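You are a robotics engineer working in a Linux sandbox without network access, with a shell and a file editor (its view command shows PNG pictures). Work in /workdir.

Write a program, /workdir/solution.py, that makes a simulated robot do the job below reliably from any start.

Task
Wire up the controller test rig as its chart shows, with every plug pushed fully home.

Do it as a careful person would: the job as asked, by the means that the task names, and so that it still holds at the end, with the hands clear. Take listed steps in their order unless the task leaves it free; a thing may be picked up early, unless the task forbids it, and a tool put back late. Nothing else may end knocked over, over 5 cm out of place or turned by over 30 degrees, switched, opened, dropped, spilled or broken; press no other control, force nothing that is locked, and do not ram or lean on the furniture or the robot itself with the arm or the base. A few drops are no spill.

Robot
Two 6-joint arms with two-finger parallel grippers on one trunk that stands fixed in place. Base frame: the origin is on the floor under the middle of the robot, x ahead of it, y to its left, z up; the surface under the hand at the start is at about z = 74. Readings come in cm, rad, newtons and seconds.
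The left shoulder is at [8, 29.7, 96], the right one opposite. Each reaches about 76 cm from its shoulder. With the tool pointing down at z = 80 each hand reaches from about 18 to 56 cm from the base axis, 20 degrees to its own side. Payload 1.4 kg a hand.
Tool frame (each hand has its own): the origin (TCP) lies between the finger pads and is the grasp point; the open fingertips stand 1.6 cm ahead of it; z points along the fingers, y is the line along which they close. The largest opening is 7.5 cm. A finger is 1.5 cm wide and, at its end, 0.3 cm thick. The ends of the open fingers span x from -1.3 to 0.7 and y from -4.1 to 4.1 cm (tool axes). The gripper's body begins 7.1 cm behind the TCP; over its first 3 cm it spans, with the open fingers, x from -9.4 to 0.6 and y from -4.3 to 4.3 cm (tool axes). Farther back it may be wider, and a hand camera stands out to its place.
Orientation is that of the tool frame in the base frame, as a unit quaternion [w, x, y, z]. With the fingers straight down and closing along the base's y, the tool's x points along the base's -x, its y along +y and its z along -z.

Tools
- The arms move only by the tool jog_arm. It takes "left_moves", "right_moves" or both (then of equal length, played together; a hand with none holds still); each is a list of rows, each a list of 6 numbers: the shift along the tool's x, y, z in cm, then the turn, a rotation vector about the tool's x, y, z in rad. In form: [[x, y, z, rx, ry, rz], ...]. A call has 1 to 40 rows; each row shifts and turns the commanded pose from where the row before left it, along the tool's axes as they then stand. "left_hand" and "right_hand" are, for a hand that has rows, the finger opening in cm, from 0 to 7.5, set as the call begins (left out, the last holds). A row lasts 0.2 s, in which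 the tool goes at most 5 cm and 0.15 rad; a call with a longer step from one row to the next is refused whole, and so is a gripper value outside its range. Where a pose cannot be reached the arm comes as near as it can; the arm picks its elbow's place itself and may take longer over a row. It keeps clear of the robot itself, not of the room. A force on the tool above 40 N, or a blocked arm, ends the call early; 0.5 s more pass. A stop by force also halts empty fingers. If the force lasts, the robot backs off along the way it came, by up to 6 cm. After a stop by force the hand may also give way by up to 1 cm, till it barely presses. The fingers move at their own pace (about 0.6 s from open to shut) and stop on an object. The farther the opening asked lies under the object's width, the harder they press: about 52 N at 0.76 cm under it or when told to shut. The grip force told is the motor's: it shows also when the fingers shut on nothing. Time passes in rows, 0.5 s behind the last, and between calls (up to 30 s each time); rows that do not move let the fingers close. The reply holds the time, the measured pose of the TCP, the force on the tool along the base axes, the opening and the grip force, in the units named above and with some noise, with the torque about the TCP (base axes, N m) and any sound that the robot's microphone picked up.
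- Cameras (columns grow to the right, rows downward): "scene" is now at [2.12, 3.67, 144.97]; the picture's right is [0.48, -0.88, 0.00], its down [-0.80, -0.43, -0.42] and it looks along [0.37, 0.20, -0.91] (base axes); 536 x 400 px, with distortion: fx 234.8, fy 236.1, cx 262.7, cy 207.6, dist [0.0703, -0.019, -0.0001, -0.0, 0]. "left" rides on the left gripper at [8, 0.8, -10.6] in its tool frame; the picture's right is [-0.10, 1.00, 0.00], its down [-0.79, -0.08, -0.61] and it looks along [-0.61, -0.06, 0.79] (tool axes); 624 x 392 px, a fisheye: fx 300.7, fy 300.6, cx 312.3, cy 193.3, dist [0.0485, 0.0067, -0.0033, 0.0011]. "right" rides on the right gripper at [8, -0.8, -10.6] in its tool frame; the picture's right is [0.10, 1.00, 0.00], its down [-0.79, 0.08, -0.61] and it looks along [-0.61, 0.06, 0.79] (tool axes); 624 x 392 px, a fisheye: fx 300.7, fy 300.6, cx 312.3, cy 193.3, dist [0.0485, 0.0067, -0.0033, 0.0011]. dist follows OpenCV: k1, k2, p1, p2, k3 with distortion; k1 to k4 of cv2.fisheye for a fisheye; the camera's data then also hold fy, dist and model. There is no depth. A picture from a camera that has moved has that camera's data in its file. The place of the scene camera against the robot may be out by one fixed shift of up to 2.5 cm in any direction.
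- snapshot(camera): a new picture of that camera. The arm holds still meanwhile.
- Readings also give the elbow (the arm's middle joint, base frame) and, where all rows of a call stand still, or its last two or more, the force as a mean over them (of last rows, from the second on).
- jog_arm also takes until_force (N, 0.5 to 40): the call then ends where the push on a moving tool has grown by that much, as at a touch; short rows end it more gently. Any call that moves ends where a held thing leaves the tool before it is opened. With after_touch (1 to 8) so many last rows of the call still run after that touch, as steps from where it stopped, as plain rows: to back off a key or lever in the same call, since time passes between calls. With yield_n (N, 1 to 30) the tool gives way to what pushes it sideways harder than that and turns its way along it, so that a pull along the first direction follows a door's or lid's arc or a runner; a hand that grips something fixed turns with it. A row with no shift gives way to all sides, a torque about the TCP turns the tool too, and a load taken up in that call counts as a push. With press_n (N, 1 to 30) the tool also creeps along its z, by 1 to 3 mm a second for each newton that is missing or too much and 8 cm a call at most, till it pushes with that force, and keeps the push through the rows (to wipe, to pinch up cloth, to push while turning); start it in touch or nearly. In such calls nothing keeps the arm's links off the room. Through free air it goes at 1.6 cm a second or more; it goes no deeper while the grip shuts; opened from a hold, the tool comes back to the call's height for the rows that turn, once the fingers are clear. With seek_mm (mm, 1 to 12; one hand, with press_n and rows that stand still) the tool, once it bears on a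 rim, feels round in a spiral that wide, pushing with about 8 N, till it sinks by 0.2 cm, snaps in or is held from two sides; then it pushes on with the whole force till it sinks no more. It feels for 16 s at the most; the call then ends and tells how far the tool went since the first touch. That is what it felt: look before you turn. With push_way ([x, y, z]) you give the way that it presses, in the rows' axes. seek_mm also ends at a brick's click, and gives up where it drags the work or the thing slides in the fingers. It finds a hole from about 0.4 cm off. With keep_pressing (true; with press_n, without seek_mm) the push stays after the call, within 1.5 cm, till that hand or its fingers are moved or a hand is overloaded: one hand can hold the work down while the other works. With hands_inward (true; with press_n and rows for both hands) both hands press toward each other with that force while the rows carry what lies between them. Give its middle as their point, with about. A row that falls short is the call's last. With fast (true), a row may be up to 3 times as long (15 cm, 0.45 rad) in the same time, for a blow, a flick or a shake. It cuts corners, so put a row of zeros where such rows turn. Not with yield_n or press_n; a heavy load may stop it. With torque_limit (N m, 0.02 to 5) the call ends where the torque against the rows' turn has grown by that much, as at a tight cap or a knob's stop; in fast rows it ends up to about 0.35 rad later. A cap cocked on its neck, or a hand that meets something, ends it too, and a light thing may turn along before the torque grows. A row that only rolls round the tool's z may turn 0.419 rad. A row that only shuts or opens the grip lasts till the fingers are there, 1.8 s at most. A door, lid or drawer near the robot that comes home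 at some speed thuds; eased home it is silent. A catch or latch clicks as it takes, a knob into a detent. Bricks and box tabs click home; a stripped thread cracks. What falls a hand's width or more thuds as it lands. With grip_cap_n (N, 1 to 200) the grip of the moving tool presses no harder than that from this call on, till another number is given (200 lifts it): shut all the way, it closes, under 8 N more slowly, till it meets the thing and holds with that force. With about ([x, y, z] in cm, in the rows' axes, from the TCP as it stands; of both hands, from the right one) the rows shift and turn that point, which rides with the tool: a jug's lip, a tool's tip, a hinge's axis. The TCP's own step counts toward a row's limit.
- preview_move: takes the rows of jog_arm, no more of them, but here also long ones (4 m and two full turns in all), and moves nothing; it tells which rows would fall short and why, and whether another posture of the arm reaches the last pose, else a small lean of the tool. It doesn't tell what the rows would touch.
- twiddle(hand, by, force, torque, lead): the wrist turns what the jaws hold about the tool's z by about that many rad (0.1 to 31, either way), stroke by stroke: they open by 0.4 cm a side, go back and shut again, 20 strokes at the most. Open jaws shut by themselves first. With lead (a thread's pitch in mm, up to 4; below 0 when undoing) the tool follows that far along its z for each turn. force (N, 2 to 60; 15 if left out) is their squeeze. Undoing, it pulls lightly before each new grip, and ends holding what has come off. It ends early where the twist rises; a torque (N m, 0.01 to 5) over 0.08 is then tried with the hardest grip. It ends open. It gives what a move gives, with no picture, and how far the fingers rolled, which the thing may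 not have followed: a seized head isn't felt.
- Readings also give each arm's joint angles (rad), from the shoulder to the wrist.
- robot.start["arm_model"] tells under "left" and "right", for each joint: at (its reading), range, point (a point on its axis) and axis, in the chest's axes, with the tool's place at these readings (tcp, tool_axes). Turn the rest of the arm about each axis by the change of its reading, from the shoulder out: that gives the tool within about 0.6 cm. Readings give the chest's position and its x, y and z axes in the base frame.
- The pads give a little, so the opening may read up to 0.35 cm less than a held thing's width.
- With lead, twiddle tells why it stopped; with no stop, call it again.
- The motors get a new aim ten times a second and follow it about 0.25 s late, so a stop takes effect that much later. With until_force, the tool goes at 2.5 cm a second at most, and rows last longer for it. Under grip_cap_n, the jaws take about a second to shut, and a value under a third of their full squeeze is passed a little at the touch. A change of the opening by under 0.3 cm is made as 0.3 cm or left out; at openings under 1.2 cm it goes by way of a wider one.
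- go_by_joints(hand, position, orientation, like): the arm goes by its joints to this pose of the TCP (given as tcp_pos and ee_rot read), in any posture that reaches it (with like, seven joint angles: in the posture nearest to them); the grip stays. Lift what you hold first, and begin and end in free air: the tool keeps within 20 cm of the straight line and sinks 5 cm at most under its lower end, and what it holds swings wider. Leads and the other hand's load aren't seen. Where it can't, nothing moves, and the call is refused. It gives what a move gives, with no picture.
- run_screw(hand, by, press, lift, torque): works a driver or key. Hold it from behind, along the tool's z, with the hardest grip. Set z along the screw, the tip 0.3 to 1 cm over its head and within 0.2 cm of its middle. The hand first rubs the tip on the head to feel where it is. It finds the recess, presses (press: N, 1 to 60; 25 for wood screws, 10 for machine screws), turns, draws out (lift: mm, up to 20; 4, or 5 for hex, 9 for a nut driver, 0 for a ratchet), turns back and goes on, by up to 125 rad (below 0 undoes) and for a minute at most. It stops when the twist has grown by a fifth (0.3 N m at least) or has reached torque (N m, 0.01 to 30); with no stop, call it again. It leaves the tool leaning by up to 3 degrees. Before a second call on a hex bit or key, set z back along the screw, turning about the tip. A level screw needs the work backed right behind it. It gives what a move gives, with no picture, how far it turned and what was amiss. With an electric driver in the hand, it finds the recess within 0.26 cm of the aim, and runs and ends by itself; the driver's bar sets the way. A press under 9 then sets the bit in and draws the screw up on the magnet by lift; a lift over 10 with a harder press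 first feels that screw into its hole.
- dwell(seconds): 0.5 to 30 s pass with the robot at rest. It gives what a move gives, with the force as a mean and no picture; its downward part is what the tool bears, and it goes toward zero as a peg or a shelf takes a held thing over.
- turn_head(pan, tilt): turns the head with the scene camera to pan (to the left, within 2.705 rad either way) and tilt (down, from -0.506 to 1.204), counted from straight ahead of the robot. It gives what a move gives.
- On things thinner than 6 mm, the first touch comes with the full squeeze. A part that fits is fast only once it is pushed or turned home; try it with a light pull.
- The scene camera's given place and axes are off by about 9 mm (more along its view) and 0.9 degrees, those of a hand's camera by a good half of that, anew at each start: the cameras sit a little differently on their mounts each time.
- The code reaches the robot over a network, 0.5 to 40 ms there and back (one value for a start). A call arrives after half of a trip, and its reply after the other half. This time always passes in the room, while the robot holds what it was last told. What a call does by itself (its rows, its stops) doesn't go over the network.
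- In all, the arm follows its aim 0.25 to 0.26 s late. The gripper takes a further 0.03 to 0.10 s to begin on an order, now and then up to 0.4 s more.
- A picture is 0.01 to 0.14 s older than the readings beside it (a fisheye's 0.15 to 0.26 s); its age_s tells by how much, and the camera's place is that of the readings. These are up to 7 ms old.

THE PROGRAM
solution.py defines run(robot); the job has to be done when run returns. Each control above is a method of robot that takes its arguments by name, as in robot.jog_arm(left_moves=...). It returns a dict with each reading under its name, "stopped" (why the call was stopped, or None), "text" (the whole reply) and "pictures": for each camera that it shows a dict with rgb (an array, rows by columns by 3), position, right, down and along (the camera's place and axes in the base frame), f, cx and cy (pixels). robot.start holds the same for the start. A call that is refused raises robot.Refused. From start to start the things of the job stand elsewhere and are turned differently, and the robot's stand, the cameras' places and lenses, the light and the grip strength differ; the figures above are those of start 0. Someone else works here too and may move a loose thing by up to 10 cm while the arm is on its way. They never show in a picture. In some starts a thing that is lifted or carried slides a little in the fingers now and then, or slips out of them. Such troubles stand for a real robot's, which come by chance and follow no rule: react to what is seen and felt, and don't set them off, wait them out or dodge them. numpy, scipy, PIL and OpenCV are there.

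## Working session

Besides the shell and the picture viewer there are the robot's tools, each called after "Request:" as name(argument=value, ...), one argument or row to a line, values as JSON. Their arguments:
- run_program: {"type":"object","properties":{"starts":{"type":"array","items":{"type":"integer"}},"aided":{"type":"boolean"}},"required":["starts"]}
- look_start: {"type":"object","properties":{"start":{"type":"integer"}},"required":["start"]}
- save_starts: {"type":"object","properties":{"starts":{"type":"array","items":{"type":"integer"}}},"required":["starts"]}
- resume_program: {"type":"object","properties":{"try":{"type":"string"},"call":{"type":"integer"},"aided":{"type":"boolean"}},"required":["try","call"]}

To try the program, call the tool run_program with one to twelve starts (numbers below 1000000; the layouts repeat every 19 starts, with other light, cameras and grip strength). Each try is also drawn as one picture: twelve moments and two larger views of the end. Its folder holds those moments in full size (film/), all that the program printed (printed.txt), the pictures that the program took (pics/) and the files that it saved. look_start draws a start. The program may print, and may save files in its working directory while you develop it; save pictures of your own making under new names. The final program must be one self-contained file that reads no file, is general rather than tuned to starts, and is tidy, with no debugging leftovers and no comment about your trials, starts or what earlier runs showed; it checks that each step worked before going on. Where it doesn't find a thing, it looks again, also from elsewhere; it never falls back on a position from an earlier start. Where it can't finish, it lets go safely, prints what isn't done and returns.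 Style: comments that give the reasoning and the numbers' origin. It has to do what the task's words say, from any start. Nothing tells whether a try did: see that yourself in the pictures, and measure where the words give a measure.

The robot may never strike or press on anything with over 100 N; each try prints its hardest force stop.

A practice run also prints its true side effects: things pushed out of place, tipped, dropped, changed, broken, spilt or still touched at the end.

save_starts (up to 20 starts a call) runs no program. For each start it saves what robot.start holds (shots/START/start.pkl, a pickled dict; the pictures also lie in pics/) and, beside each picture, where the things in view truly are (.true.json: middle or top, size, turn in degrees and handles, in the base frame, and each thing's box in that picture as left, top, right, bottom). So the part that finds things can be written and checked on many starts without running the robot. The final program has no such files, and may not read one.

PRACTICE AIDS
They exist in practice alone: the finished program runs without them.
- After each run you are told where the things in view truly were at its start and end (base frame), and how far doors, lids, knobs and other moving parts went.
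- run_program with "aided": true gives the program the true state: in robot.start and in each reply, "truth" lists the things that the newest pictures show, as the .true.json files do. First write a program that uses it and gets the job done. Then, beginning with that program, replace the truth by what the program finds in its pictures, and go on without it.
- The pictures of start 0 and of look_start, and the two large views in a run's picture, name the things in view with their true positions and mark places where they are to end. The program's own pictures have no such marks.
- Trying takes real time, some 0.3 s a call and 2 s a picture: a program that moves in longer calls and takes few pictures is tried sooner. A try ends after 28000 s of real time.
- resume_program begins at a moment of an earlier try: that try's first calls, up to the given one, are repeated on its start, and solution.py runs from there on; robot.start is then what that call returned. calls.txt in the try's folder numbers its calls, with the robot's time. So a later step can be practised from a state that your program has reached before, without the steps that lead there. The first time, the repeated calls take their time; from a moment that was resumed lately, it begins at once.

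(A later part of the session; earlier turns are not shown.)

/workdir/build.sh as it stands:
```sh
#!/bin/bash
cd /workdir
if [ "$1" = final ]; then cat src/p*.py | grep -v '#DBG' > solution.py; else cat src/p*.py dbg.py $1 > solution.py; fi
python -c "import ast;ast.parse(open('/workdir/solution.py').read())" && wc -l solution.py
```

Request:
run_program(
  starts=[1904,1912,1907,1916,1917,1901],
)

```text
start 1904: the program ran to its end; ended at 823 s after 554 calls; force stops 0; side effects: none; picture: runs/039_start1904/film.png
truly, at the start (base frame, cm): green lead middle [31.5, 30.4, 74.2]; green audio plug middle [37.9, 40.6, 74.5], turned -54.0 degrees; green audio plug middle [43.2, 33.1, 74.5], turned -55.0 degrees; yellow lead middle [37.2, 18.3, 74.2]; yellow slim data plug middle [46.4, 25.5, 74.5], turned -76.0 degrees; yellow wide data plug middle [48.8, 16.6, 74.5], turned -75.0 degrees; red lead middle [31.1, 13.6, 74.4]; red barrel plug middle [39.7, 20.8, 74.6], turned -75.0 degrees; red barrel plug middle [43.3, 12.6, 74.6], turned -75.0 degrees; blue lead middle [34.8, -2.6, 74.2]; blue video plug middle [43.3, 5.5, 74.6], turned -69.0 degrees; blue video plug middle [46.6, -3.1, 74.6], turned -69.0 degrees; stick module carton middle [42.0, -18.6, 75.0], turned -90.0 degrees; spares box left front ear middle [25.5, -27.2, 74.1], turned to -0.0 degrees (shut 90.0, open 0.0); spares box left side middle [34.0, -27.2, 74.1], turned to 0.0 degrees (shut 90.0, open 0.0); battery carton middle [51.0, -18.6, 74.9], turned -90.0 degrees
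truly, at the end (base frame, cm): green lead middle [41.4, 40.9, 75.6]; green audio plug middle [52.1, 48.0, 77.2], turned -90.0 degrees; green audio plug middle [52.1, 33.7, 77.2], turned -90.0 degrees; yellow lead middle [41.6, 33.0, 75.6]; yellow slim data plug middle [51.7, 41.7, 77.2], turned -89.0 degrees; yellow wide data plug middle [51.8, 24.5, 77.2], turned -90.0 degrees; red lead middle [41.2, 14.0, 75.6]; red barrel plug middle [51.9, 19.9, 77.2], turned -90.0 degrees; red barrel plug middle [51.9, 7.9, 77.2], turned -90.0 degrees; blue lead middle [41.5, 7.4, 75.7]; blue video plug middle [51.8, 15.3, 77.2], turned -89.0 degrees; blue video plug middle [51.8, -0.5, 77.2], turned -90.0 degrees; stick module carton middle [42.0, -18.6, 75.0], turned -90.0 degrees; battery carton middle [51.0, -18.6, 74.9], turned -90.0 degrees; spares box left back ear middle [42.3, -27.2, 74.1], turned to 0.0 degrees (shut 90.0, open 0.0); spares box left side middle [34.0, -27.2, 74.1], turned to 0.0 degrees (shut 90.0, open 0.0)
truly, parts that move: spares box left front ear turns from 90 (shut) to 0 (open) degrees: -0 at the start, -0 to -0 on the way, -0 at the end; spares box left side turns from 90 (shut) to 0 (open) degrees: 0 at the start, 0 to 0 on the way, 0 at the end; spares box left back ear turns from 90 (shut) to 0 (open) degrees: 0 at the start, 0 to 0 on the way, 0 at the end; spares box left lid wing turns from 90 (shut) to 0 (open) degrees: 0 at the start, 0 to 0 on the way, 0 at the end
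yellow lead: the plug slipped out of the fingers
red lead: the plug is no longer where it was seen
red lead: the plug is no longer where it was seen
red lead: the plug slipped out of the fingers
All plugs are home.

start 1912: the program ran to its end; ended at 864 s after 580 calls; force stops 0; side effects: none; picture: runs/039_start1912/film.png
truly, at the start (base frame, cm): green lead middle [31.0, 40.4, 74.2]; green audio plug middle [38.9, 49.5, 74.5], turned -63.0 degrees; green audio plug middle [43.0, 41.3, 74.5], turned -63.0 degrees; yellow lead middle [28.6, 29.5, 74.4]; yellow slim data plug middle [39.4, 35.0, 74.5], turned -80.0 degrees; yellow wide data plug middle [39.2, 26.1, 74.5], turned -82.0 degrees; red lead middle [30.3, 20.3, 74.3]; red barrel plug middle [42.0, 18.3, 74.6], turned -121.0 degrees; red barrel plug middle [37.1, 10.8, 74.6], turned -121.0 degrees; blue lead middle [32.5, 4.7, 74.2]; blue video plug middle [43.2, 9.8, 74.6], turned -87.0 degrees; blue video plug middle [43.6, 0.6, 74.6], turned -87.0 degrees; door lever middle [8.9, 62.2, 102.1], turned to -0.0 degrees (shut 0.0, open 40.0); stick module carton middle [37.0, -18.6, 75.0], turned -90.0 degrees; battery carton middle [46.0, -18.6, 74.9], turned -90.0 degrees; spares box left side middle [29.0, -27.2, 74.1], turned to 0.0 degrees (shut 90.0, open 0.0)
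truly, at the end (base frame, cm): green lead middle [36.4, 40.6, 75.6]; green audio plug middle [47.1, 48.0, 77.2], turned -90.0 degrees; green audio plug middle [47.1, 33.7, 77.2], turned -90.0 degrees; yellow lead middle [36.6, 33.1, 75.7]; yellow slim data plug middle [46.7, 41.6, 77.2], turned -89.0 degrees; yellow wide data plug middle [46.9, 24.5, 77.2], turned -90.0 degrees; red lead middle [36.3, 13.7, 75.5]; red barrel plug middle [46.9, 19.9, 77.2], turned -90.0 degrees; red barrel plug middle [46.9, 7.9, 77.2], turned -90.0 degrees; blue lead middle [36.5, 7.5, 75.7]; blue video plug middle [46.8, 15.3, 77.2], turned -90.0 degrees; blue video plug middle [46.8, -0.5, 77.2], turned -90.0 degrees; stick module carton middle [37.0, -18.6, 75.0], turned -90.0 degrees; battery carton middle [46.0, -18.6, 74.9], turned -90.0 degrees; spares box left back ear middle [37.3, -27.2, 74.1], turned to 0.0 degrees (shut 90.0, open 0.0); spares box left side middle [29.0, -27.2, 74.1], turned to 0.0 degrees (shut 90.0, open 0.0)
truly, parts that move: door lever turns from 0 (shut) to 40 (open) degrees: -0 at the start, -0 to -0 on the way, -0 at the end; spares box left side turns from 90 (shut) to 0 (open) degrees: 0 at the start, 0 to 0 on the way, 0 at the end; spares box left front ear turns from 90 (shut) to 0 (open) degrees: -0 at the start, -0 to -0 on the way, -0 at the end; spares box left back ear turns from 90 (shut) to 0 (open) degrees: 0 at the start, 0 to 0 on the way, 0 at the end; spares box left lid wing turns from 90 (shut) to 0 (open) degrees: 0 at the start, 0 to 0 on the way, 0 at the end
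red lead: the plug slipped out of the fingers
green lead: the plug is no longer where it was seen
All plugs are home.

start 1907: the program ran to its end; ended at 760 s after 517 calls; force stops 0; side effects: none; picture: runs/039_start1907/film.png
truly, at the start (base frame, cm): green lead middle [24.9, 29.1, 74.2]; green audio plug middle [36.7, 26.4, 74.5], turned -125.0 degrees; green audio plug middle [31.4, 18.9, 74.5], turned -125.0 degrees; yellow lead middle [29.1, 10.0, 74.3]; yellow slim data plug middle [40.7, 11.8, 74.5], turned -104.0 degrees; yellow wide data plug middle [38.4, 2.8, 74.5], turned -103.0 degrees; red lead middle [29.0, 1.1, 74.2]; red barrel plug middle [39.0, 7.4, 74.6], turned -83.0 degrees; red barrel plug middle [40.5, -1.7, 74.6], turned -81.0 degrees; blue lead middle [25.9, -12.3, 74.2]; blue video plug middle [37.6, -10.9, 74.6], turned -106.0 degrees; blue video plug middle [35.1, -19.7, 74.6], turned -106.0 degrees; door lever middle [8.9, 47.2, 102.1], turned to -0.0 degrees (shut 0.0, open 40.0); stick module carton middle [37.0, -33.6, 75.0], turned -90.0 degrees; battery carton middle [46.0, -33.6, 74.9], turned -90.0 degrees; spares box left side middle [29.0, -42.2, 74.1], turned to 0.0 degrees (shut 90.0, open 0.0)
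truly, at the end (base frame, cm): green lead middle [36.4, 25.9, 75.6]; green audio plug middle [47.1, 33.0, 77.2], turned -90.0 degrees; green audio plug middle [47.1, 18.7, 77.2], turned -90.0 degrees; yellow lead middle [36.6, 18.1, 75.6]; yellow slim data plug middle [46.7, 26.7, 77.2], turned -90.0 degrees; yellow wide data plug middle [46.8, 9.5, 77.2], turned -90.0 degrees; red lead middle [36.2, -1.4, 75.6]; red barrel plug middle [46.9, 4.9, 77.2], turned -90.0 degrees; red barrel plug middle [46.9, -7.1, 77.2], turned -90.0 degrees; blue lead middle [36.5, -7.5, 75.7]; blue video plug middle [46.8, 0.3, 77.2], turned -90.0 degrees; blue video plug middle [46.8, -15.5, 77.2], turned -90.0 degrees; stick module carton middle [37.0, -33.6, 75.0], turned -90.0 degrees; battery carton middle [46.0, -33.6, 74.9], turned -90.0 degrees; door lever middle [8.9, 47.2, 102.1], turned to -0.0 degrees (shut 0.0, open 40.0); spares box left back ear middle [37.3, -42.2, 74.1], turned to 0.0 degrees (shut 90.0, open 0.0)
truly, parts that move: door lever turns from 0 (shut) to 40 (open) degrees: -0 at the start, -0 to -0 on the way, -0 at the end; spares box left side turns from 90 (shut) to 0 (open) degrees: 0 at the start, 0 to 0 on the way, 0 at the end; spares box left back ear turns from 90 (shut) to 0 (open) degrees: 0 at the start, 0 to 0 on the way, 0 at the end; spares box left lid wing turns from 90 (shut) to 0 (open) degrees: 0 at the start, 0 to 0 on the way, 0 at the end
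green lead: the plug slipped out of the fingers
blue lead: the plug is no longer where it was seen
red lead: the plug is no longer where it was seen
All plugs are home.

start 1916: the program ran to its end; ended at 860 s after 576 calls; force stops 0; side effects: none; picture: runs/039_start1916/film.png
truly, at the start (base frame, cm): green lead middle [30.3, 41.5, 74.2]; green audio plug middle [42.1, 39.6, 74.5], turned -122.0 degrees; green audio plug middle [37.3, 31.8, 74.5], turned -122.0 degrees; yellow lead middle [26.7, 16.5, 74.3]; yellow slim data plug middle [34.5, 25.2, 74.5], turned -65.0 degrees; yellow wide data plug middle [38.5, 16.9, 74.5], turned -64.0 degrees; red lead middle [26.6, 10.3, 74.3]; red barrel plug middle [38.2, 11.5, 74.6], turned -109.0 degrees; red barrel plug middle [35.8, 2.6, 74.6], turned -107.0 degrees; blue lead middle [27.5, -14.5, 74.2]; blue video plug middle [35.7, -6.1, 74.6], turned -67.0 degrees; blue video plug middle [39.3, -14.6, 74.6], turned -67.0 degrees; door lever middle [8.9, 52.2, 102.1], turned to -0.0 degrees (shut 0.0, open 40.0); stick module carton middle [37.0, -28.6, 75.0], turned -90.0 degrees; battery carton middle [46.0, -28.6, 74.9], turned -90.0 degrees
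truly, at the end (base frame, cm): green lead middle [36.4, 30.8, 75.7]; green audio plug middle [47.1, 38.0, 77.2], turned -90.0 degrees; green audio plug middle [47.1, 23.7, 77.2], turned -90.0 degrees; yellow lead middle [36.9, 21.5, 75.7]; yellow slim data plug middle [46.7, 31.7, 77.2], turned -89.0 degrees; yellow wide data plug middle [46.8, 14.5, 77.2], turned -90.0 degrees; red lead middle [37.4, 7.2, 75.6]; red barrel plug middle [46.9, 9.9, 77.2], turned -91.0 degrees; red barrel plug middle [46.9, -2.1, 77.2], turned -90.0 degrees; blue lead middle [36.5, -2.6, 75.5]; blue video plug middle [46.8, 5.3, 77.1], turned -90.0 degrees; blue video plug middle [46.8, -10.5, 77.2], turned -90.0 degrees; stick module carton middle [37.0, -28.6, 75.0], turned -90.0 degrees; battery carton middle [46.0, -28.6, 74.9], turned -90.0 degrees; door lever middle [8.9, 52.2, 102.1], turned to -0.0 degrees (shut 0.0, open 40.0); spares box left back ear middle [37.3, -37.2, 74.1], turned to 0.0 degrees (shut 90.0, open 0.0)
truly, parts that move: door lever turns from 0 (shut) to 40 (open) degrees: -0 at the start, -0 to -0 on the way, -0 at the end; spares box left side turns from 90 (shut) to 0 (open) degrees: 0 at the start, 0 to 0 on the way, 0 at the end; spares box left back ear turns from 90 (shut) to 0 (open) degrees: 0 at the start, 0 to 0 on the way, 0 at the end; spares box left lid wing turns from 90 (shut) to 0 (open) degrees: 0 at the start, 0 to 0 on the way, 0 at the end
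green lead: the plug slipped out of the fingers
red lead: the plug is no longer where it was seen
green lead: the plug slipped out of the fingers
blue lead: the plug is no longer where it was seen
blue lead: the plug is no longer where it was seen
All plugs are home.

start 1917: the program ran to its end; ended at 769 s after 552 calls; force stops 0; side effects: none; picture: runs/039_start1917/film.png
truly, at the start (base frame, cm): green lead middle [25.8, 31.9, 74.2]; green audio plug middle [36.4, 37.6, 74.5], turned -84.0 degrees; green audio plug middle [37.3, 28.5, 74.5], turned -84.0 degrees; yellow lead middle [23.7, 17.5, 74.2]; yellow slim data plug middle [35.8, 23.5, 74.5], turned -75.0 degrees; yellow wide data plug middle [32.9, 13.2, 74.5], turned -83.0 degrees; red lead middle [26.5, 6.2, 74.2]; red barrel plug middle [36.8, 8.8, 74.6], turned -105.0 degrees; red barrel plug middle [37.8, 0.9, 74.6], turned -96.0 degrees; blue lead middle [30.7, -7.0, 74.2]; blue video plug middle [42.5, -6.7, 74.6], turned -112.0 degrees; blue video plug middle [39.2, -15.2, 74.6], turned -112.0 degrees; door lever middle [8.9, 52.2, 102.1], turned to -0.0 degrees (shut 0.0, open 40.0); stick module carton middle [37.0, -28.6, 75.0], turned -90.0 degrees; battery carton middle [46.0, -28.6, 74.9], turned -90.0 degrees
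truly, at the end (base frame, cm): green lead middle [36.4, 30.8, 75.6]; green audio plug middle [47.1, 38.0, 77.2], turned -90.0 degrees; green audio plug middle [47.1, 23.7, 77.2], turned -90.0 degrees; yellow lead middle [36.7, 23.2, 75.5]; yellow slim data plug middle [46.7, 31.7, 77.2], turned -90.0 degrees; yellow wide data plug middle [46.8, 14.5, 77.2], turned -90.0 degrees; red lead middle [36.2, 3.8, 75.6]; red barrel plug middle [46.9, 9.9, 77.2], turned -90.0 degrees; red barrel plug middle [46.9, -2.1, 77.2], turned -90.0 degrees; blue lead middle [36.5, -2.6, 75.7]; blue video plug middle [46.9, 5.3, 77.2], turned -90.0 degrees; blue video plug middle [46.8, -10.5, 77.2], turned -90.0 degrees; stick module carton middle [37.0, -28.6, 75.0], turned -90.0 degrees; battery carton middle [46.0, -28.6, 74.9], turned -90.0 degrees; door lever middle [8.9, 52.2, 102.1], turned to -0.0 degrees (shut 0.0, open 40.0); spares box left back ear middle [37.3, -37.2, 74.1], turned to 0.0 degrees (shut 90.0, open 0.0)
truly, parts that move: door lever turns from 0 (shut) to 40 (open) degrees: -0 at the start, -0 to -0 on the way, -0 at the end; spares box left side turns from 90 (shut) to 0 (open) degrees: 0 at the start, 0 to 0 on the way, 0 at the end; spares box left back ear turns from 90 (shut) to 0 (open) degrees: 0 at the start, 0 to 0 on the way, 0 at the end; spares box left lid wing turns from 90 (shut) to 0 (open) degrees: 0 at the start, 0 to 0 on the way, 0 at the end; spares box left front ear turns from 90 (shut) to 0 (open) degrees: -0 at the start, -0 to -0 on the way, -0 at the end
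yellow lead: the right arm did not get where it was sent
All plugs are home.

start 1901: the program ran to its end; ended at 769 s after 509 calls; force stops 0; side effects: none; picture: runs/039_start1901/film.png
truly, at the start (base frame, cm): green lead middle [25.5, 30.7, 74.2]; green audio plug middle [35.4, 37.0, 74.5], turned -79.0 degrees; green audio plug middle [37.5, 28.1, 74.5], turned -83.0 degrees; yellow lead middle [26.3, 27.6, 74.3]; yellow slim data plug middle [36.4, 32.9, 74.5], turned -85.0 degrees; yellow wide data plug middle [37.7, 23.8, 74.5], turned -87.0 degrees; red lead middle [26.4, 10.6, 74.2]; red barrel plug middle [34.0, 19.6, 74.6], turned -64.0 degrees; red barrel plug middle [38.1, 11.4, 74.6], turned -64.0 degrees; blue lead middle [24.4, -4.3, 74.2]; blue video plug middle [34.1, 2.4, 74.6], turned -79.0 degrees; blue video plug middle [35.9, -6.7, 74.6], turned -79.0 degrees; door lever middle [8.9, 57.2, 102.1], turned to -0.0 degrees (shut 0.0, open 40.0); stick module carton middle [37.0, -23.6, 75.0], turned -90.0 degrees; battery carton middle [46.0, -23.6, 74.9], turned -90.0 degrees; spares box left side middle [29.0, -32.2, 74.1], turned to 0.0 degrees (shut 90.0, open 0.0)
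truly, at the end (base frame, cm): green lead middle [36.4, 35.9, 75.6]; green audio plug middle [47.1, 43.0, 77.2], turned -90.0 degrees; green audio plug middle [47.1, 28.7, 77.2], turned -90.0 degrees; yellow lead middle [36.6, 28.0, 75.7]; yellow slim data plug middle [46.7, 36.7, 77.2], turned -89.0 degrees; yellow wide data plug middle [46.8, 19.5, 77.2], turned -91.0 degrees; red lead middle [36.2, 9.0, 75.6]; red barrel plug middle [46.9, 14.9, 77.2], turned -90.0 degrees; red barrel plug middle [46.9, 2.9, 77.2], turned -90.0 degrees; blue lead middle [36.5, 2.3, 75.6]; blue video plug middle [46.8, 10.3, 77.2], turned -89.0 degrees; blue video plug middle [46.8, -5.5, 77.2], turned -90.0 degrees; stick module carton middle [37.0, -23.6, 75.0], turned -90.0 degrees; battery carton middle [46.0, -23.6, 74.9], turned -90.0 degrees; door lever middle [8.9, 57.2, 102.1], turned to -0.0 degrees (shut 0.0, open 40.0); spares box left back ear middle [37.3, -32.2, 74.1], turned to 0.0 degrees (shut 90.0, open 0.0)
truly, parts that move: door lever turns from 0 (shut) to 40 (open) degrees: -0 at the start, -0 to -0 on the way, -0 at the end; spares box left side turns from 90 (shut) to 0 (open) degrees: 0 at the start, 0 to 0 on the way, 0 at the end; spares box left back ear turns from 90 (shut) to 0 (open) degrees: 0 at the start, 0 to 0 on the way, 0 at the end; spares box left front ear turns from 90 (shut) to 0 (open) degrees: -0 at the start, -0 to -0 on the way, -0 at the end; spares box left lid wing turns from 90 (shut) to 0 (open) degrees: 0 at the start, 0 to 0 on the way, 0 at the end
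blue lead: the plug is no longer where it was seen
yellow lead: the plug slipped out of the fingers
green lead: the plug slipped out of the fingers
All plugs are home.
```

```bash
cd /workdir && ./build.sh final && python chk.py; grep -n -E "log\(|draw_top|DBG|open\(" solution.py; awk 'length>119{print FNR": "length}' solution.py; md5sum solution.py; cp solution.py final_040.py; python -c "
import random;random.seed(11)
s=[19*random.randrange(200,52000)+k for k in range(19)];print(s[:10],s[10:])"
```

```text
1767 solution.py
no docstring: ['run', '__init__', '__init__', '__init__', '__init__', '__init__']
be9b23df4c90cc7ac78e7f52b73313d9  solution.py
[567093, 700816, 976545, 583607, 566413, 636144, 735192, 240262, 233727, 641221] [596211, 788112, 768296, 235632, 121006, 559888, 381593, 180365, 116716]
```

Request:
run_program(
  starts=[567093,700816,976545,583607,566413,636144,735192,240262,233727],
)

```text
start 567093: the program ran to its end; ended at 669 s after 437 calls; force stops 0; side effects: none; picture: runs/040_start567093/film.png
truly, at the start (base frame, cm): green lead middle [26.4, 31.9, 74.2]; green audio plug middle [35.7, 39.6, 74.5], turned -73.0 degrees; green audio plug middle [38.4, 30.9, 74.5], turned -73.0 degrees; yellow lead middle [25.4, 20.8, 74.3]; yellow slim data plug middle [35.7, 26.3, 74.5], turned -83.0 degrees; yellow wide data plug middle [36.6, 17.3, 74.5], turned -87.0 degrees; red lead middle [30.4, 18.5, 74.2]; red barrel plug middle [41.8, 21.7, 74.6], turned -97.0 degrees; red barrel plug middle [40.6, 12.6, 74.6], turned -96.0 degrees; blue lead middle [23.6, -4.8, 74.2]; blue video plug middle [34.5, -0.3, 74.6], turned -91.0 degrees; blue video plug middle [34.4, -9.5, 74.6], turned -91.0 degrees; door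 lever middle [8.9, 52.2, 102.1], turned to -0.0 degrees (shut 0.0, open 40.0); stick module carton middle [37.0, -28.6, 75.0], turned -90.0 degrees; battery carton middle [46.0, -28.6, 74.9], turned -90.0 degrees
truly, at the end (base frame, cm): green lead middle [36.4, 30.7, 75.7]; green audio plug middle [47.1, 38.0, 77.2], turned -90.0 degrees; green audio plug middle [47.1, 23.7, 77.2], turned -90.0 degrees; yellow lead middle [38.0, 20.0, 76.1]; yellow slim data plug middle [46.7, 31.7, 77.2], turned -88.0 degrees; yellow wide data plug middle [46.8, 14.5, 77.2], turned -90.0 degrees; red lead middle [36.5, 5.2, 75.7]; red barrel plug middle [46.9, 9.9, 77.2], turned -90.0 degrees; red barrel plug middle [46.9, -2.1, 77.2], turned -90.0 degrees; blue lead middle [36.5, -2.7, 75.5]; blue video plug middle [46.8, 5.3, 77.2], turned -89.0 degrees; blue video plug middle [46.8, -10.5, 77.2], turned -90.0 degrees; stick module carton middle [37.0, -28.6, 75.0], turned -90.0 degrees; battery carton middle [46.0, -28.6, 74.9], turned -90.0 degrees; door lever middle [8.9, 52.2, 102.1], turned to -0.0 degrees (shut 0.0, open 40.0); spares box left back ear middle [37.3, -37.2, 74.1], turned to 0.0 degrees (shut 90.0, open 0.0)
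truly, parts that move: door lever turns from 0 (shut) to 40 (open) degrees: -0 at the start, -0 to -0 on the way, -0 at the end; spares box left side turns from 90 (shut) to 0 (open) degrees: 0 at the start, 0 to 0 on the way, 0 at the end; spares box left back ear turns from 90 (shut) to 0 (open) degrees: 0 at the start, 0 to 0 on the way, 0 at the end; spares box left lid wing turns from 90 (shut) to 0 (open) degrees: 0 at the start, 0 to 0 on the way, 0 at the end
All plugs are home.

start 700816: the program ran to its end; ended at 837 s after 561 calls; force stops 0; side effects: none; picture: runs/040_start700816/film.png
truly, at the start (base frame, cm): green lead middle [25.5, 30.7, 74.2]; green audio plug middle [35.4, 37.0, 74.5], turned -79.0 degrees; green audio plug middle [37.5, 28.1, 74.5], turned -83.0 degrees; yellow lead middle [26.3, 27.6, 74.3]; yellow slim data plug middle [36.4, 32.9, 74.5], turned -85.0 degrees; yellow wide data plug middle [37.7, 23.8, 74.5], turned -87.0 degrees; red lead middle [26.4, 10.6, 74.2]; red barrel plug middle [34.0, 19.6, 74.6], turned -64.0 degrees; red barrel plug middle [38.1, 11.4, 74.6], turned -64.0 degrees; blue lead middle [24.4, -4.3, 74.2]; blue video plug middle [34.1, 2.4, 74.6], turned -79.0 degrees; blue video plug middle [35.9, -6.7, 74.6], turned -79.0 degrees; door lever middle [8.9, 57.2, 102.1], turned to -0.0 degrees (shut 0.0, open 40.0); stick module carton middle [37.0, -23.6, 75.0], turned -90.0 degrees; battery carton middle [46.0, -23.6, 74.9], turned -90.0 degrees; spares box left side middle [29.0, -32.2, 74.1], turned to 0.0 degrees (shut 90.0, open 0.0)
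truly, at the end (base frame, cm): green lead middle [36.4, 35.6, 75.6]; green audio plug middle [47.1, 43.0, 77.2], turned -90.0 degrees; green audio plug middle [47.1, 28.7, 77.2], turned -90.0 degrees; yellow lead middle [36.6, 28.2, 75.7]; yellow slim data plug middle [46.7, 36.7, 77.2], turned -89.0 degrees; yellow wide data plug middle [46.8, 19.5, 77.2], turned -91.0 degrees; red lead middle [36.2, 9.0, 75.6]; red barrel plug middle [46.9, 14.9, 77.2], turned -90.0 degrees; red barrel plug middle [46.9, 2.9, 77.2], turned -91.0 degrees; blue lead middle [36.5, 2.3, 75.7]; blue video plug middle [46.8, 10.2, 77.2], turned -89.0 degrees; blue video plug middle [46.8, -5.5, 77.2], turned -91.0 degrees; stick module carton middle [37.0, -23.6, 75.0], turned -90.0 degrees; battery carton middle [46.0, -23.6, 74.9], turned -90.0 degrees; door lever middle [8.9, 57.2, 102.1], turned to -0.0 degrees (shut 0.0, open 40.0); spares box left back ear middle [37.3, -32.2, 74.1], turned to 0.0 degrees (shut 90.0, open 0.0)
truly, parts that move: door lever turns from 0 (shut) to 40 (open) degrees: -0 at the start, -0 to -0 on the way, -0 at the end; spares box left side turns from 90 (shut) to 0 (open) degrees: 0 at the start, 0 to 0 on the way, 0 at the end; spares box left back ear turns from 90 (shut) to 0 (open) degrees: 0 at the start, 0 to 0 on the way, 0 at the end; spares box left front ear turns from 90 (shut) to 0 (open) degrees: -0 at the start, -0 to -0 on the way, -0 at the end; spares box left lid wing turns from 90 (shut) to 0 (open) degrees: 0 at the start, 0 to 0 on the way, 0 at the end
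blue lead: the plug sits too badly in the fingers to be pushed home
All plugs are home.

start 976545: the program ran to its end; ended at 682 s after 458 calls; force stops 0; side effects: none; picture: runs/040_start976545/film.png
truly, at the start (base frame, cm): green lead middle [28.4, 28.5, 74.4]; green audio plug middle [34.9, 39.0, 74.5], turned -52.0 degrees; green audio plug middle [40.0, 31.1, 74.6], turned -55.0 degrees; yellow lead middle [30.7, 27.3, 74.2]; yellow slim data plug middle [42.3, 25.2, 74.5], turned -125.0 degrees; yellow wide data plug middle [37.1, 17.5, 74.5], turned -119.0 degrees; red lead middle [31.5, 10.3, 74.2]; red barrel plug middle [43.3, 11.1, 74.6], turned -109.0 degrees; red barrel plug middle [40.2, 2.4, 74.6], turned -109.0 degrees; blue lead middle [29.2, -9.2, 74.2]; blue video plug middle [39.6, -3.6, 74.6], turned -85.0 degrees; blue video plug middle [40.4, -12.8, 74.6], turned -85.0 degrees; spares box left side middle [29.0, -37.2, 74.1], turned to 0.0 degrees (shut 90.0, open 0.0); spares box left back ear middle [37.3, -37.2, 74.1], turned to 0.0 degrees (shut 90.0, open 0.0); spares box middle [29.0, -48.0, 74.1], turned -90.0 degrees; stick module carton middle [37.0, -28.6, 75.0], turned -90.0 degrees
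truly, at the end (base frame, cm): green lead middle [36.4, 30.8, 75.6]; green audio plug middle [47.1, 38.0, 77.2], turned -90.0 degrees; green audio plug middle [47.1, 23.7, 77.2], turned -90.0 degrees; yellow lead middle [36.7, 23.2, 75.6]; yellow slim data plug middle [46.7, 31.7, 77.2], turned -90.0 degrees; yellow wide data plug middle [46.9, 14.5, 77.2], turned -90.0 degrees; red lead middle [36.2, 4.1, 75.6]; red barrel plug middle [46.9, 9.9, 77.2], turned -90.0 degrees; red barrel plug middle [46.9, -2.1, 77.2], turned -90.0 degrees; blue lead middle [36.5, -2.7, 75.7]; blue video plug middle [46.8, 5.3, 77.2], turned -90.0 degrees; blue video plug middle [46.8, -10.5, 77.2], turned -90.0 degrees; stick module carton middle [37.0, -28.6, 75.0], turned -90.0 degrees; battery carton middle [46.0, -28.6, 74.9], turned -90.0 degrees; door lever middle [8.9, 52.2, 102.1], turned to -0.0 degrees (shut 0.0, open 40.0); spares box left back ear middle [37.3, -37.2, 74.1], turned to 0.0 degrees (shut 90.0, open 0.0)
truly, parts that move: spares box left side turns from 90 (shut) to 0 (open) degrees: 0 at the start, 0 to 0 on the way, 0 at the end; spares box left back ear turns from 90 (shut) to 0 (open) degrees: 0 at the start, 0 to 0 on the way, 0 at the end; door lever turns from 0 (shut) to 40 (open) degrees: -0 at the start, -0 to -0 on the way, -0 at the end; spares box left lid wing turns from 90 (shut) to 0 (open) degrees: 0 at the start, 0 to 0 on the way, 0 at the end
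All plugs are home.

start 583607: the program ran to its end; ended at 615 s after 407 calls; force stops 0; side effects: none; picture: runs/040_start583607/film.png
truly, at the start (base frame, cm): green lead middle [30.4, 39.5, 74.2]; green audio plug middle [41.0, 45.1, 74.5], turned -85.0 degrees; green audio plug middle [41.9, 36.0, 74.5], turned -85.0 degrees; yellow lead middle [26.2, 18.5, 74.2]; yellow slim data plug middle [35.3, 25.8, 74.5], turned -75.0 degrees; yellow wide data plug middle [37.9, 17.0, 74.5], turned -75.0 degrees; red lead middle [31.0, 4.9, 74.2]; red barrel plug middle [41.7, 9.2, 74.6], turned -88.0 degrees; red barrel plug middle [42.0, 0.0, 74.6], turned -88.0 degrees; blue lead middle [28.3, -11.1, 74.2]; blue video plug middle [35.0, -1.4, 74.6], turned -58.0 degrees; blue video plug middle [39.9, -9.2, 74.6], turned -58.0 degrees; door lever middle [8.9, 52.2, 102.1], turned to -0.0 degrees (shut 0.0, open 40.0); stick module carton middle [37.0, -28.6, 75.0], turned -90.0 degrees; battery carton middle [46.0, -28.6, 74.9], turned -90.0 degrees; spares box left side middle [29.0, -37.2, 74.1], turned to 0.0 degrees (shut 90.0, open 0.0)
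truly, at the end (base frame, cm): green lead middle [36.4, 30.7, 75.6]; green audio plug middle [47.1, 38.0, 77.2], turned -89.0 degrees; green audio plug middle [47.1, 23.7, 77.2], turned -90.0 degrees; yellow lead middle [36.7, 23.1, 75.6]; yellow slim data plug middle [46.7, 31.7, 77.2], turned -90.0 degrees; yellow wide data plug middle [46.8, 14.5, 77.2], turned -90.0 degrees; red lead middle [36.3, 4.6, 75.6]; red barrel plug middle [46.9, 9.9, 77.2], turned -90.0 degrees; red barrel plug middle [46.9, -2.1, 77.2], turned -90.0 degrees; blue lead middle [36.5, -2.7, 75.6]; blue video plug middle [46.8, 5.3, 77.2], turned -90.0 degrees; blue video plug middle [46.8, -10.5, 77.2], turned -90.0 degrees; stick module carton middle [37.0, -28.6, 75.0], turned -90.0 degrees; battery carton middle [46.0, -28.6, 74.9], turned -90.0 degrees; door lever middle [8.9, 52.2, 102.1], turned to -0.0 degrees (shut 0.0, open 40.0); spares box left back ear middle [37.3, -37.2, 74.1], turned to 0.0 degrees (shut 90.0, open 0.0)
truly, parts that move: door lever turns from 0 (shut) to 40 (open) degrees: -0 at the start, -0 to -0 on the way, -0 at the end; spares box left side turns from 90 (shut) to 0 (open) degrees: 0 at the start, 0 to 0 on the way, 0 at the end; spares box left back ear turns from 90 (shut) to 0 (open) degrees: 0 at the start, 0 to 0 on the way, 0 at the end; spares box left lid wing turns from 90 (shut) to 0 (open) degrees: 0 at the start, 0 to 0 on the way, 0 at the end
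All plugs are home.

start 566413: the program ran to its end; ended at 959 s after 670 calls; force stops 0; side effects: none; picture: runs/040_start566413/film.png
truly, at the start (base frame, cm): green lead middle [31.5, 30.4, 74.2]; green audio plug middle [37.9, 40.6, 74.5], turned -54.0 degrees; green audio plug middle [43.2, 33.1, 74.5], turned -55.0 degrees; yellow lead middle [37.2, 18.3, 74.2]; yellow slim data plug middle [46.4, 25.5, 74.5], turned -76.0 degrees; yellow wide data plug middle [48.8, 16.6, 74.5], turned -75.0 degrees; red lead middle [31.1, 13.6, 74.4]; red barrel plug middle [39.7, 20.8, 74.6], turned -75.0 degrees; red barrel plug middle [43.3, 12.6, 74.6], turned -75.0 degrees; blue lead middle [34.8, -2.6, 74.2]; blue video plug middle [43.3, 5.5, 74.6], turned -69.0 degrees; blue video plug middle [46.6, -3.1, 74.6], turned -69.0 degrees; door lever middle [13.9, 62.2, 102.1], turned to -0.0 degrees (shut 0.0, open 40.0); stick module carton middle [42.0, -18.6, 75.0], turned -90.0 degrees; spares box left front ear middle [25.5, -27.2, 74.1], turned to -0.0 degrees (shut 90.0, open 0.0); spares box left side middle [34.0, -27.2, 74.1], turned to 0.0 degrees (shut 90.0, open 0.0)
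truly, at the end (base frame, cm): green lead middle [41.4, 40.9, 75.6]; green audio plug middle [52.1, 48.0, 77.2], turned -90.0 degrees; green audio plug middle [52.1, 33.7, 77.2], turned -90.0 degrees; yellow lead middle [41.6, 33.0, 75.6]; yellow slim data plug middle [51.7, 41.7, 77.2], turned -88.0 degrees; yellow wide data plug middle [51.8, 24.5, 77.2], turned -89.0 degrees; red lead middle [41.2, 13.6, 75.6]; red barrel plug middle [51.9, 19.9, 77.2], turned -90.0 degrees; red barrel plug middle [51.9, 7.9, 77.2], turned -90.0 degrees; blue lead middle [41.5, 7.5, 75.7]; blue video plug middle [51.8, 15.3, 77.2], turned -90.0 degrees; blue video plug middle [51.8, -0.5, 77.2], turned -90.0 degrees; stick module carton middle [42.0, -18.6, 75.0], turned -90.0 degrees; battery carton middle [51.0, -18.6, 74.9], turned -90.0 degrees; spares box left back ear middle [42.3, -27.2, 74.1], turned to 0.0 degrees (shut 90.0, open 0.0); spares box left side middle [34.0, -27.2, 74.1], turned to 0.0 degrees (shut 90.0, open 0.0)
truly, parts that move: door lever turns from 0 (shut) to 40 (open) degrees: -0 at the start, -0 to -0 on the way, -0 at the end; spares box left front ear turns from 90 (shut) to 0 (open) degrees: -0 at the start, -0 to -0 on the way, -0 at the end; spares box left side turns from 90 (shut) to 0 (open) degrees: 0 at the start, 0 to 0 on the way, 0 at the end; spares box left back ear turns from 90 (shut) to 0 (open) degrees: 0 at the start, 0 to 0 on the way, 0 at the end; spares box left lid wing turns from 90 (shut) to 0 (open) degrees: 0 at the start, 0 to 0 on the way, 0 at the end
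All plugs are home.

start 636144: the program ran to its end; ended at 758 s after 516 calls; force stops 0; side effects: none; picture: runs/040_start636144/film.png
truly, at the start (base frame, cm): green lead middle [25.0, 31.9, 74.2]; green audio plug middle [36.9, 33.9, 74.5], turned -104.0 degrees; green audio plug middle [34.4, 23.8, 74.5], turned -107.0 degrees; yellow lead middle [26.7, 20.9, 74.3]; yellow slim data plug middle [35.7, 29.3, 74.5], turned -66.0 degrees; yellow wide data plug middle [38.2, 19.7, 74.5], turned -74.0 degrees; red lead middle [30.7, 9.1, 74.2]; red barrel plug middle [40.7, 15.4, 74.6], turned -80.0 degrees; red barrel plug middle [42.2, 6.4, 74.6], turned -80.0 degrees; blue lead middle [30.3, -2.0, 74.2]; blue video plug middle [41.9, 0.3, 74.6], turned -102.0 degrees; blue video plug middle [40.0, -8.7, 74.6], turned -102.0 degrees; spares box left side middle [29.0, -37.2, 74.1], turned to 0.0 degrees (shut 90.0, open 0.0); spares box left back ear middle [37.3, -37.2, 74.1], turned to 0.0 degrees (shut 90.0, open 0.0); stick module carton middle [37.0, -28.6, 75.0], turned -90.0 degrees; spares box left front ear middle [20.5, -37.2, 74.1], turned to -0.0 degrees (shut 90.0, open 0.0)
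truly, at the end (base frame, cm): green lead middle [36.4, 30.8, 75.6]; green audio plug middle [47.1, 38.0, 77.2], turned -90.0 degrees; green audio plug middle [47.1, 23.7, 77.2], turned -90.0 degrees; yellow lead middle [36.6, 23.1, 75.7]; yellow slim data plug middle [46.7, 31.7, 77.2], turned -89.0 degrees; yellow wide data plug middle [46.8, 14.5, 77.2], turned -90.0 degrees; red lead middle [36.2, 3.8, 75.6]; red barrel plug middle [46.9, 9.9, 77.2], turned -90.0 degrees; red barrel plug middle [46.9, -2.1, 77.2], turned -90.0 degrees; blue lead middle [36.5, -2.6, 75.5]; blue video plug middle [46.8, 5.3, 77.2], turned -90.0 degrees; blue video plug middle [46.8, -10.5, 77.2], turned -90.0 degrees; stick module carton middle [37.0, -28.6, 75.0], turned -90.0 degrees; battery carton middle [46.0, -28.6, 74.9], turned -90.0 degrees; door lever middle [8.9, 52.2, 102.1], turned to -0.0 degrees (shut 0.0, open 40.0); spares box left back ear middle [37.3, -37.2, 74.1], turned to 0.0 degrees (shut 90.0, open 0.0)
truly, parts that move: spares box left side turns from 90 (shut) to 0 (open) degrees: 0 at the start, 0 to 0 on the way, 0 at the end; spares box left back ear turns from 90 (shut) to 0 (open) degrees: 0 at the start, 0 to 0 on the way, 0 at the end; spares box left front ear turns from 90 (shut) to 0 (open) degrees: -0 at the start, -0 to -0 on the way, -0 at the end; door lever turns from 0 (shut) to 40 (open) degrees: -0 at the start, -0 to -0 on the way, -0 at the end; spares box left lid wing turns from 90 (shut) to 0 (open) degrees: 0 at the start, 0 to 0 on the way, 0 at the end
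blue lead: the plug can't be made out in the fingers
All plugs are home.

start 735192: the program ran to its end; ended at 641 s after 436 calls; force stops 0; side effects: none; picture: runs/040_start735192/film.png
truly, at the start (base frame, cm): green lead middle [29.2, 37.3, 74.2]; green audio plug middle [39.3, 43.9, 74.5], turned -79.0 degrees; green audio plug middle [41.0, 34.9, 74.5], turned -79.0 degrees; yellow lead middle [30.4, 22.4, 74.2]; yellow slim data plug middle [39.1, 30.2, 74.5], turned -71.0 degrees; yellow wide data plug middle [42.2, 21.5, 74.5], turned -71.0 degrees; red lead middle [29.4, 6.7, 74.2]; red barrel plug middle [38.1, 14.6, 74.6], turned -71.0 degrees; red barrel plug middle [41.2, 5.9, 74.6], turned -71.0 degrees; blue lead middle [31.3, -6.0, 74.2]; blue video plug middle [40.9, 0.9, 74.6], turned -77.0 degrees; blue video plug middle [42.9, -8.0, 74.6], turned -77.0 degrees; door lever middle [8.9, 57.2, 102.1], turned to -0.0 degrees (shut 0.0, open 40.0); stick module carton middle [37.0, -23.6, 75.0], turned -90.0 degrees; battery carton middle [46.0, -23.6, 74.9], turned -90.0 degrees; spares box left side middle [29.0, -32.2, 74.1], turned to 0.0 degrees (shut 90.0, open 0.0)
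truly, at the end (base frame, cm): green lead middle [36.4, 35.9, 75.6]; green audio plug middle [47.1, 43.0, 77.2], turned -90.0 degrees; green audio plug middle [47.1, 28.7, 77.2], turned -90.0 degrees; yellow lead middle [36.7, 28.1, 75.7]; yellow slim data plug middle [46.7, 36.7, 77.2], turned -90.0 degrees; yellow wide data plug middle [46.9, 19.5, 77.2], turned -90.0 degrees; red lead middle [36.2, 9.1, 75.6]; red barrel plug middle [46.9, 14.9, 77.2], turned -90.0 degrees; red barrel plug middle [46.9, 2.9, 77.2], turned -91.0 degrees; blue lead middle [36.5, 2.3, 75.7]; blue video plug middle [46.8, 10.3, 77.2], turned -90.0 degrees; blue video plug middle [46.8, -5.5, 77.2], turned -90.0 degrees; stick module carton middle [37.0, -23.6, 75.0], turned -90.0 degrees; battery carton middle [46.0, -23.6, 74.9], turned -90.0 degrees; door lever middle [8.9, 57.2, 102.1], turned to -0.0 degrees (shut 0.0, open 40.0); spares box left back ear middle [37.3, -32.2, 74.1], turned to 0.0 degrees (shut 90.0, open 0.0)
truly, parts that move: door lever turns from 0 (shut) to 40 (open) degrees: -0 at the start, -0 to -0 on the way, -0 at the end; spares box left side turns from 90 (shut) to 0 (open) degrees: 0 at the start, 0 to 0 on the way, 0 at the end; spares box left back ear turns from 90 (shut) to 0 (open) degrees: 0 at the start, 0 to 0 on the way, 0 at the end; spares box left front ear turns from 90 (shut) to 0 (open) degrees: -0 at the start, -0 to -0 on the way, -0 at the end; spares box left lid wing turns from 90 (shut) to 0 (open) degrees: 0 at the start, 0 to 0 on the way, 0 at the end
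All plugs are home.

start 240262: the program ran to its end; ended at 707 s after 474 calls; force stops 0; side effects: none; picture: runs/040_start240262/film.png
truly, at the start (base frame, cm): green lead middle [24.9, 29.1, 74.2]; green audio plug middle [36.7, 26.4, 74.5], turned -125.0 degrees; green audio plug middle [31.4, 18.9, 74.5], turned -125.0 degrees; yellow lead middle [29.1, 10.0, 74.3]; yellow slim data plug middle [40.7, 11.8, 74.5], turned -104.0 degrees; yellow wide data plug middle [38.4, 2.8, 74.5], turned -103.0 degrees; red lead middle [29.0, 1.1, 74.2]; red barrel plug middle [39.0, 7.4, 74.6], turned -83.0 degrees; red barrel plug middle [40.5, -1.7, 74.6], turned -81.0 degrees; blue lead middle [25.9, -12.3, 74.2]; blue video plug middle [37.6, -10.9, 74.6], turned -106.0 degrees; blue video plug middle [35.1, -19.7, 74.6], turned -106.0 degrees; spares box left side middle [29.0, -42.2, 74.1], turned to 0.0 degrees (shut 90.0, open 0.0); spares box left back ear middle [37.3, -42.2, 74.1], turned to 0.0 degrees (shut 90.0, open 0.0); spares box left front ear middle [20.5, -42.2, 74.1], turned to -0.0 degrees (shut 90.0, open 0.0); stick module carton middle [37.0, -33.6, 75.0], turned -90.0 degrees
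truly, at the end (base frame, cm): green lead middle [36.4, 25.8, 75.6]; green audio plug middle [47.1, 33.0, 77.2], turned -90.0 degrees; green audio plug middle [47.1, 18.7, 77.2], turned -90.0 degrees; yellow lead middle [36.6, 18.1, 75.7]; yellow slim data plug middle [46.7, 26.7, 77.2], turned -90.0 degrees; yellow wide data plug middle [46.8, 9.5, 77.1], turned -90.0 degrees; red lead middle [36.2, -1.0, 75.6]; red barrel plug middle [46.9, 4.9, 77.2], turned -90.0 degrees; red barrel plug middle [46.9, -7.1, 77.2], turned -90.0 degrees; blue lead middle [36.5, -7.6, 75.7]; blue video plug middle [46.8, 0.3, 77.2], turned -90.0 degrees; blue video plug middle [46.8, -15.5, 77.2], turned -90.0 degrees; stick module carton middle [37.0, -33.6, 75.0], turned -90.0 degrees; battery carton middle [46.0, -33.6, 74.9], turned -90.0 degrees; door lever middle [8.9, 47.2, 102.1], turned to -0.0 degrees (shut 0.0, open 40.0); spares box left back ear middle [37.3, -42.2, 74.1], turned to 0.0 degrees (shut 90.0, open 0.0)
truly, parts that move: spares box left side turns from 90 (shut) to 0 (open) degrees: 0 at the start, 0 to 0 on the way, 0 at the end; spares box left back ear turns from 90 (shut) to 0 (open) degrees: 0 at the start, 0 to 0 on the way, 0 at the end; spares box left front ear turns from 90 (shut) to 0 (open) degrees: -0 at the start, -0 to -0 on the way, -0 at the end; door lever turns from 0 (shut) to 40 (open) degrees: -0 at the start, -0 to -0 on the way, -0 at the end; spares box left lid wing turns from 90 (shut) to 0 (open) degrees: 0 at the start, 0 to 0 on the way, 0 at the end
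All plugs are home.

start 233727: the program ran to its end; ended at 632 s after 418 calls; force stops 0; side effects: none; picture: runs/040_start233727/film.png
truly, at the start (base frame, cm): green lead middle [31.2, 38.5, 74.2]; green audio plug middle [41.0, 45.5, 74.5], turned -77.0 degrees; green audio plug middle [43.1, 36.6, 74.5], turned -77.0 degrees; yellow lead middle [32.1, 26.6, 74.2]; yellow slim data plug middle [43.7, 27.9, 74.5], turned -107.0 degrees; yellow wide data plug middle [41.2, 19.0, 74.5], turned -107.0 degrees; red lead middle [27.3, 8.6, 74.2]; red barrel plug middle [39.1, 9.8, 74.6], turned -107.0 degrees; red barrel plug middle [36.3, 1.0, 74.6], turned -107.0 degrees; blue lead middle [29.2, -9.1, 74.2]; blue video plug middle [39.5, -3.2, 74.6], turned -83.0 degrees; blue video plug middle [40.6, -12.3, 74.6], turned -83.0 degrees; door lever middle [8.9, 52.2, 102.1], turned to -0.0 degrees (shut 0.0, open 40.0); stick module carton middle [37.0, -28.6, 75.0], turned -90.0 degrees; battery carton middle [46.0, -28.6, 74.9], turned -90.0 degrees; spares box left side middle [29.0, -37.2, 74.1], turned to 0.0 degrees (shut 90.0, open 0.0)
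truly, at the end (base frame, cm): green lead middle [36.4, 30.8, 75.6]; green audio plug middle [47.1, 38.0, 77.2], turned -90.0 degrees; green audio plug middle [47.1, 23.7, 77.2], turned -90.0 degrees; yellow lead middle [36.7, 23.1, 75.6]; yellow slim data plug middle [46.7, 31.7, 77.2], turned -90.0 degrees; yellow wide data plug middle [46.8, 14.5, 77.2], turned -90.0 degrees; red lead middle [36.2, 4.0, 75.6]; red barrel plug middle [46.9, 9.9, 77.2], turned -90.0 degrees; red barrel plug middle [46.9, -2.1, 77.2], turned -90.0 degrees; blue lead middle [36.5, -2.5, 75.7]; blue video plug middle [46.8, 5.3, 77.2], turned -90.0 degrees; blue video plug middle [46.8, -10.5, 77.2], turned -90.0 degrees; stick module carton middle [37.0, -28.6, 75.0], turned -90.0 degrees; battery carton middle [46.0, -28.6, 74.9], turned -90.0 degrees; door lever middle [8.9, 52.2, 102.1], turned to -0.0 degrees (shut 0.0, open 40.0); spares box left back ear middle [37.3, -37.2, 74.1], turned to 0.0 degrees (shut 90.0, open 0.0)
truly, parts that move: door lever turns from 0 (shut) to 40 (open) degrees: -0 at the start, -0 to -0 on the way, -0 at the end; spares box left side turns from 90 (shut) to 0 (open) degrees: 0 at the start, 0 to 0 on the way, 0 at the end; spares box left back ear turns from 90 (shut) to 0 (open) degrees: 0 at the start, 0 to 0 on the way, 0 at the end; spares box left lid wing turns from 90 (shut) to 0 (open) degrees: 0 at the start, 0 to 0 on the way, 0 at the end
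All plugs are home.
```

```bash
cd /workdir && ./build.sh; ls runs/040_start636144/pics | wc -l; ls runs/040_start636144/pics | head -4; cat lib.py
```

```text
1837 solution.py
440
000_left.json
000_left.png
000_right.json
000_right.png
import pickle,json,time,glob,sys,os
for f in sorted(glob.glob('/workdir/src/p*.py')): exec(compile(open(f).read(),f,'exec'))
np.set_printoptions(precision=2,suppress=True,linewidth=170)
def loadpic(png):
    d=json.load(open(png[:-4]+'.json'));d['rgb']=cv2.imread(png)[...,::-1];return Picture(d)
def save(n,rgb): cv2.imwrite(n,np.ascontiguousarray(np.clip(rgb,0,255).astype(np.uint8)[...,::-1]))
def D(d): return np.r_[d[:3]*10,np.degrees(d[3:])]
def zoom(p,centre,pts=(),half=(50,40),s=5,gamma=.8):
    M=np.array([[-s,0,(centre[0]+half[0])*s],[0,-s,(centre[1]+half[1])*s]],float)
    im=cv2.warpAffine((255*(p.rgb/255.)**gamma).astype(np.uint8),M,(2*half[0]*s,2*half[1]*s),flags=cv2.INTER_CUBIC)
    for P,col in pts:
        for q in np.reshape(P,(-1,2)):
            u=M@np.r_[q,1];cv2.circle(im,(int(u[0]*4),int(u[1]*4)),4,col,-1,cv2.LINE_AA,2)
    return im
def grid(ims,cols):
    ims=list(ims);ims+=[ims[0]*0]*(-len(ims)%cols)
    return np.vstack([np.hstack(ims[i:i+cols]) for i in range(0,len(ims),cols)])
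def plot(series,w=640,h=160,title=''):
    im=np.full((h,w,3),255,np.uint8);lo=min(np.min(s) for s in series);hi=max(np.max(s) for s in series)+1e-9
    cols=[(0,0,220),(230,120,0),(0,150,0),(200,0,0)]
    y0=int(h-8-(0-lo)/(hi-lo)*(h-16));cv2.line(im,(0,y0),(w,y0),(200,200,200))
    for s,c in zip(series,cols):
        P=np.c_[45+np.arange(len(s))/max(len(s)-1,1)*(w-50),h-8-(np.array(s)-lo)/(hi-lo)*(h-16)].astype(np.int32)
        cv2.polylines(im,[P],False,c,1,cv2.LINE_AA)
        for p in P: cv2.circle(im,tuple(map(int,p)),1,c,-1)
    for t,y in ((f'{hi:.2f} {title}',12),(f'{lo:.2f}',h-4)): cv2.putText(im,t,(0,y),0,.4,(0,0,0))
    im[-1]=0;return im
def pics(run):
    d=glob.glob('/workdir/runs/%s*/pics/'%run)[0]
    fs=sorted((f for f in os.listdir(d) if f.endswith('png') and not f.startswith('000')),key=lambda f:int(f.split('_')[0]))
    return [None]+[d+f for f in fs]
def show(run,ids,cols=4,crop=(200,40,440,260),s=2,name='v/a.png'):
    fs=pics(run);ims=[]
    for i in ids:
        im=cv2.imread(fs[i])[crop[1]:crop[3],crop[0]:crop[2],::-1]
        im=cv2.resize((255*(im/255.)**.75).astype(np.uint8),None,fx=s,fy=s,interpolation=cv2.INTER_CUBIC if s>1 else cv2.INTER_AREA)[::-1,::-1].copy()
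        cv2.putText(im,str(i),(5,20),0,.7,(255,0,255),2);ims.append(im)
    save(name,grid(ims,cols))
def log(*a): pass
def draw_top(*a): pass
```

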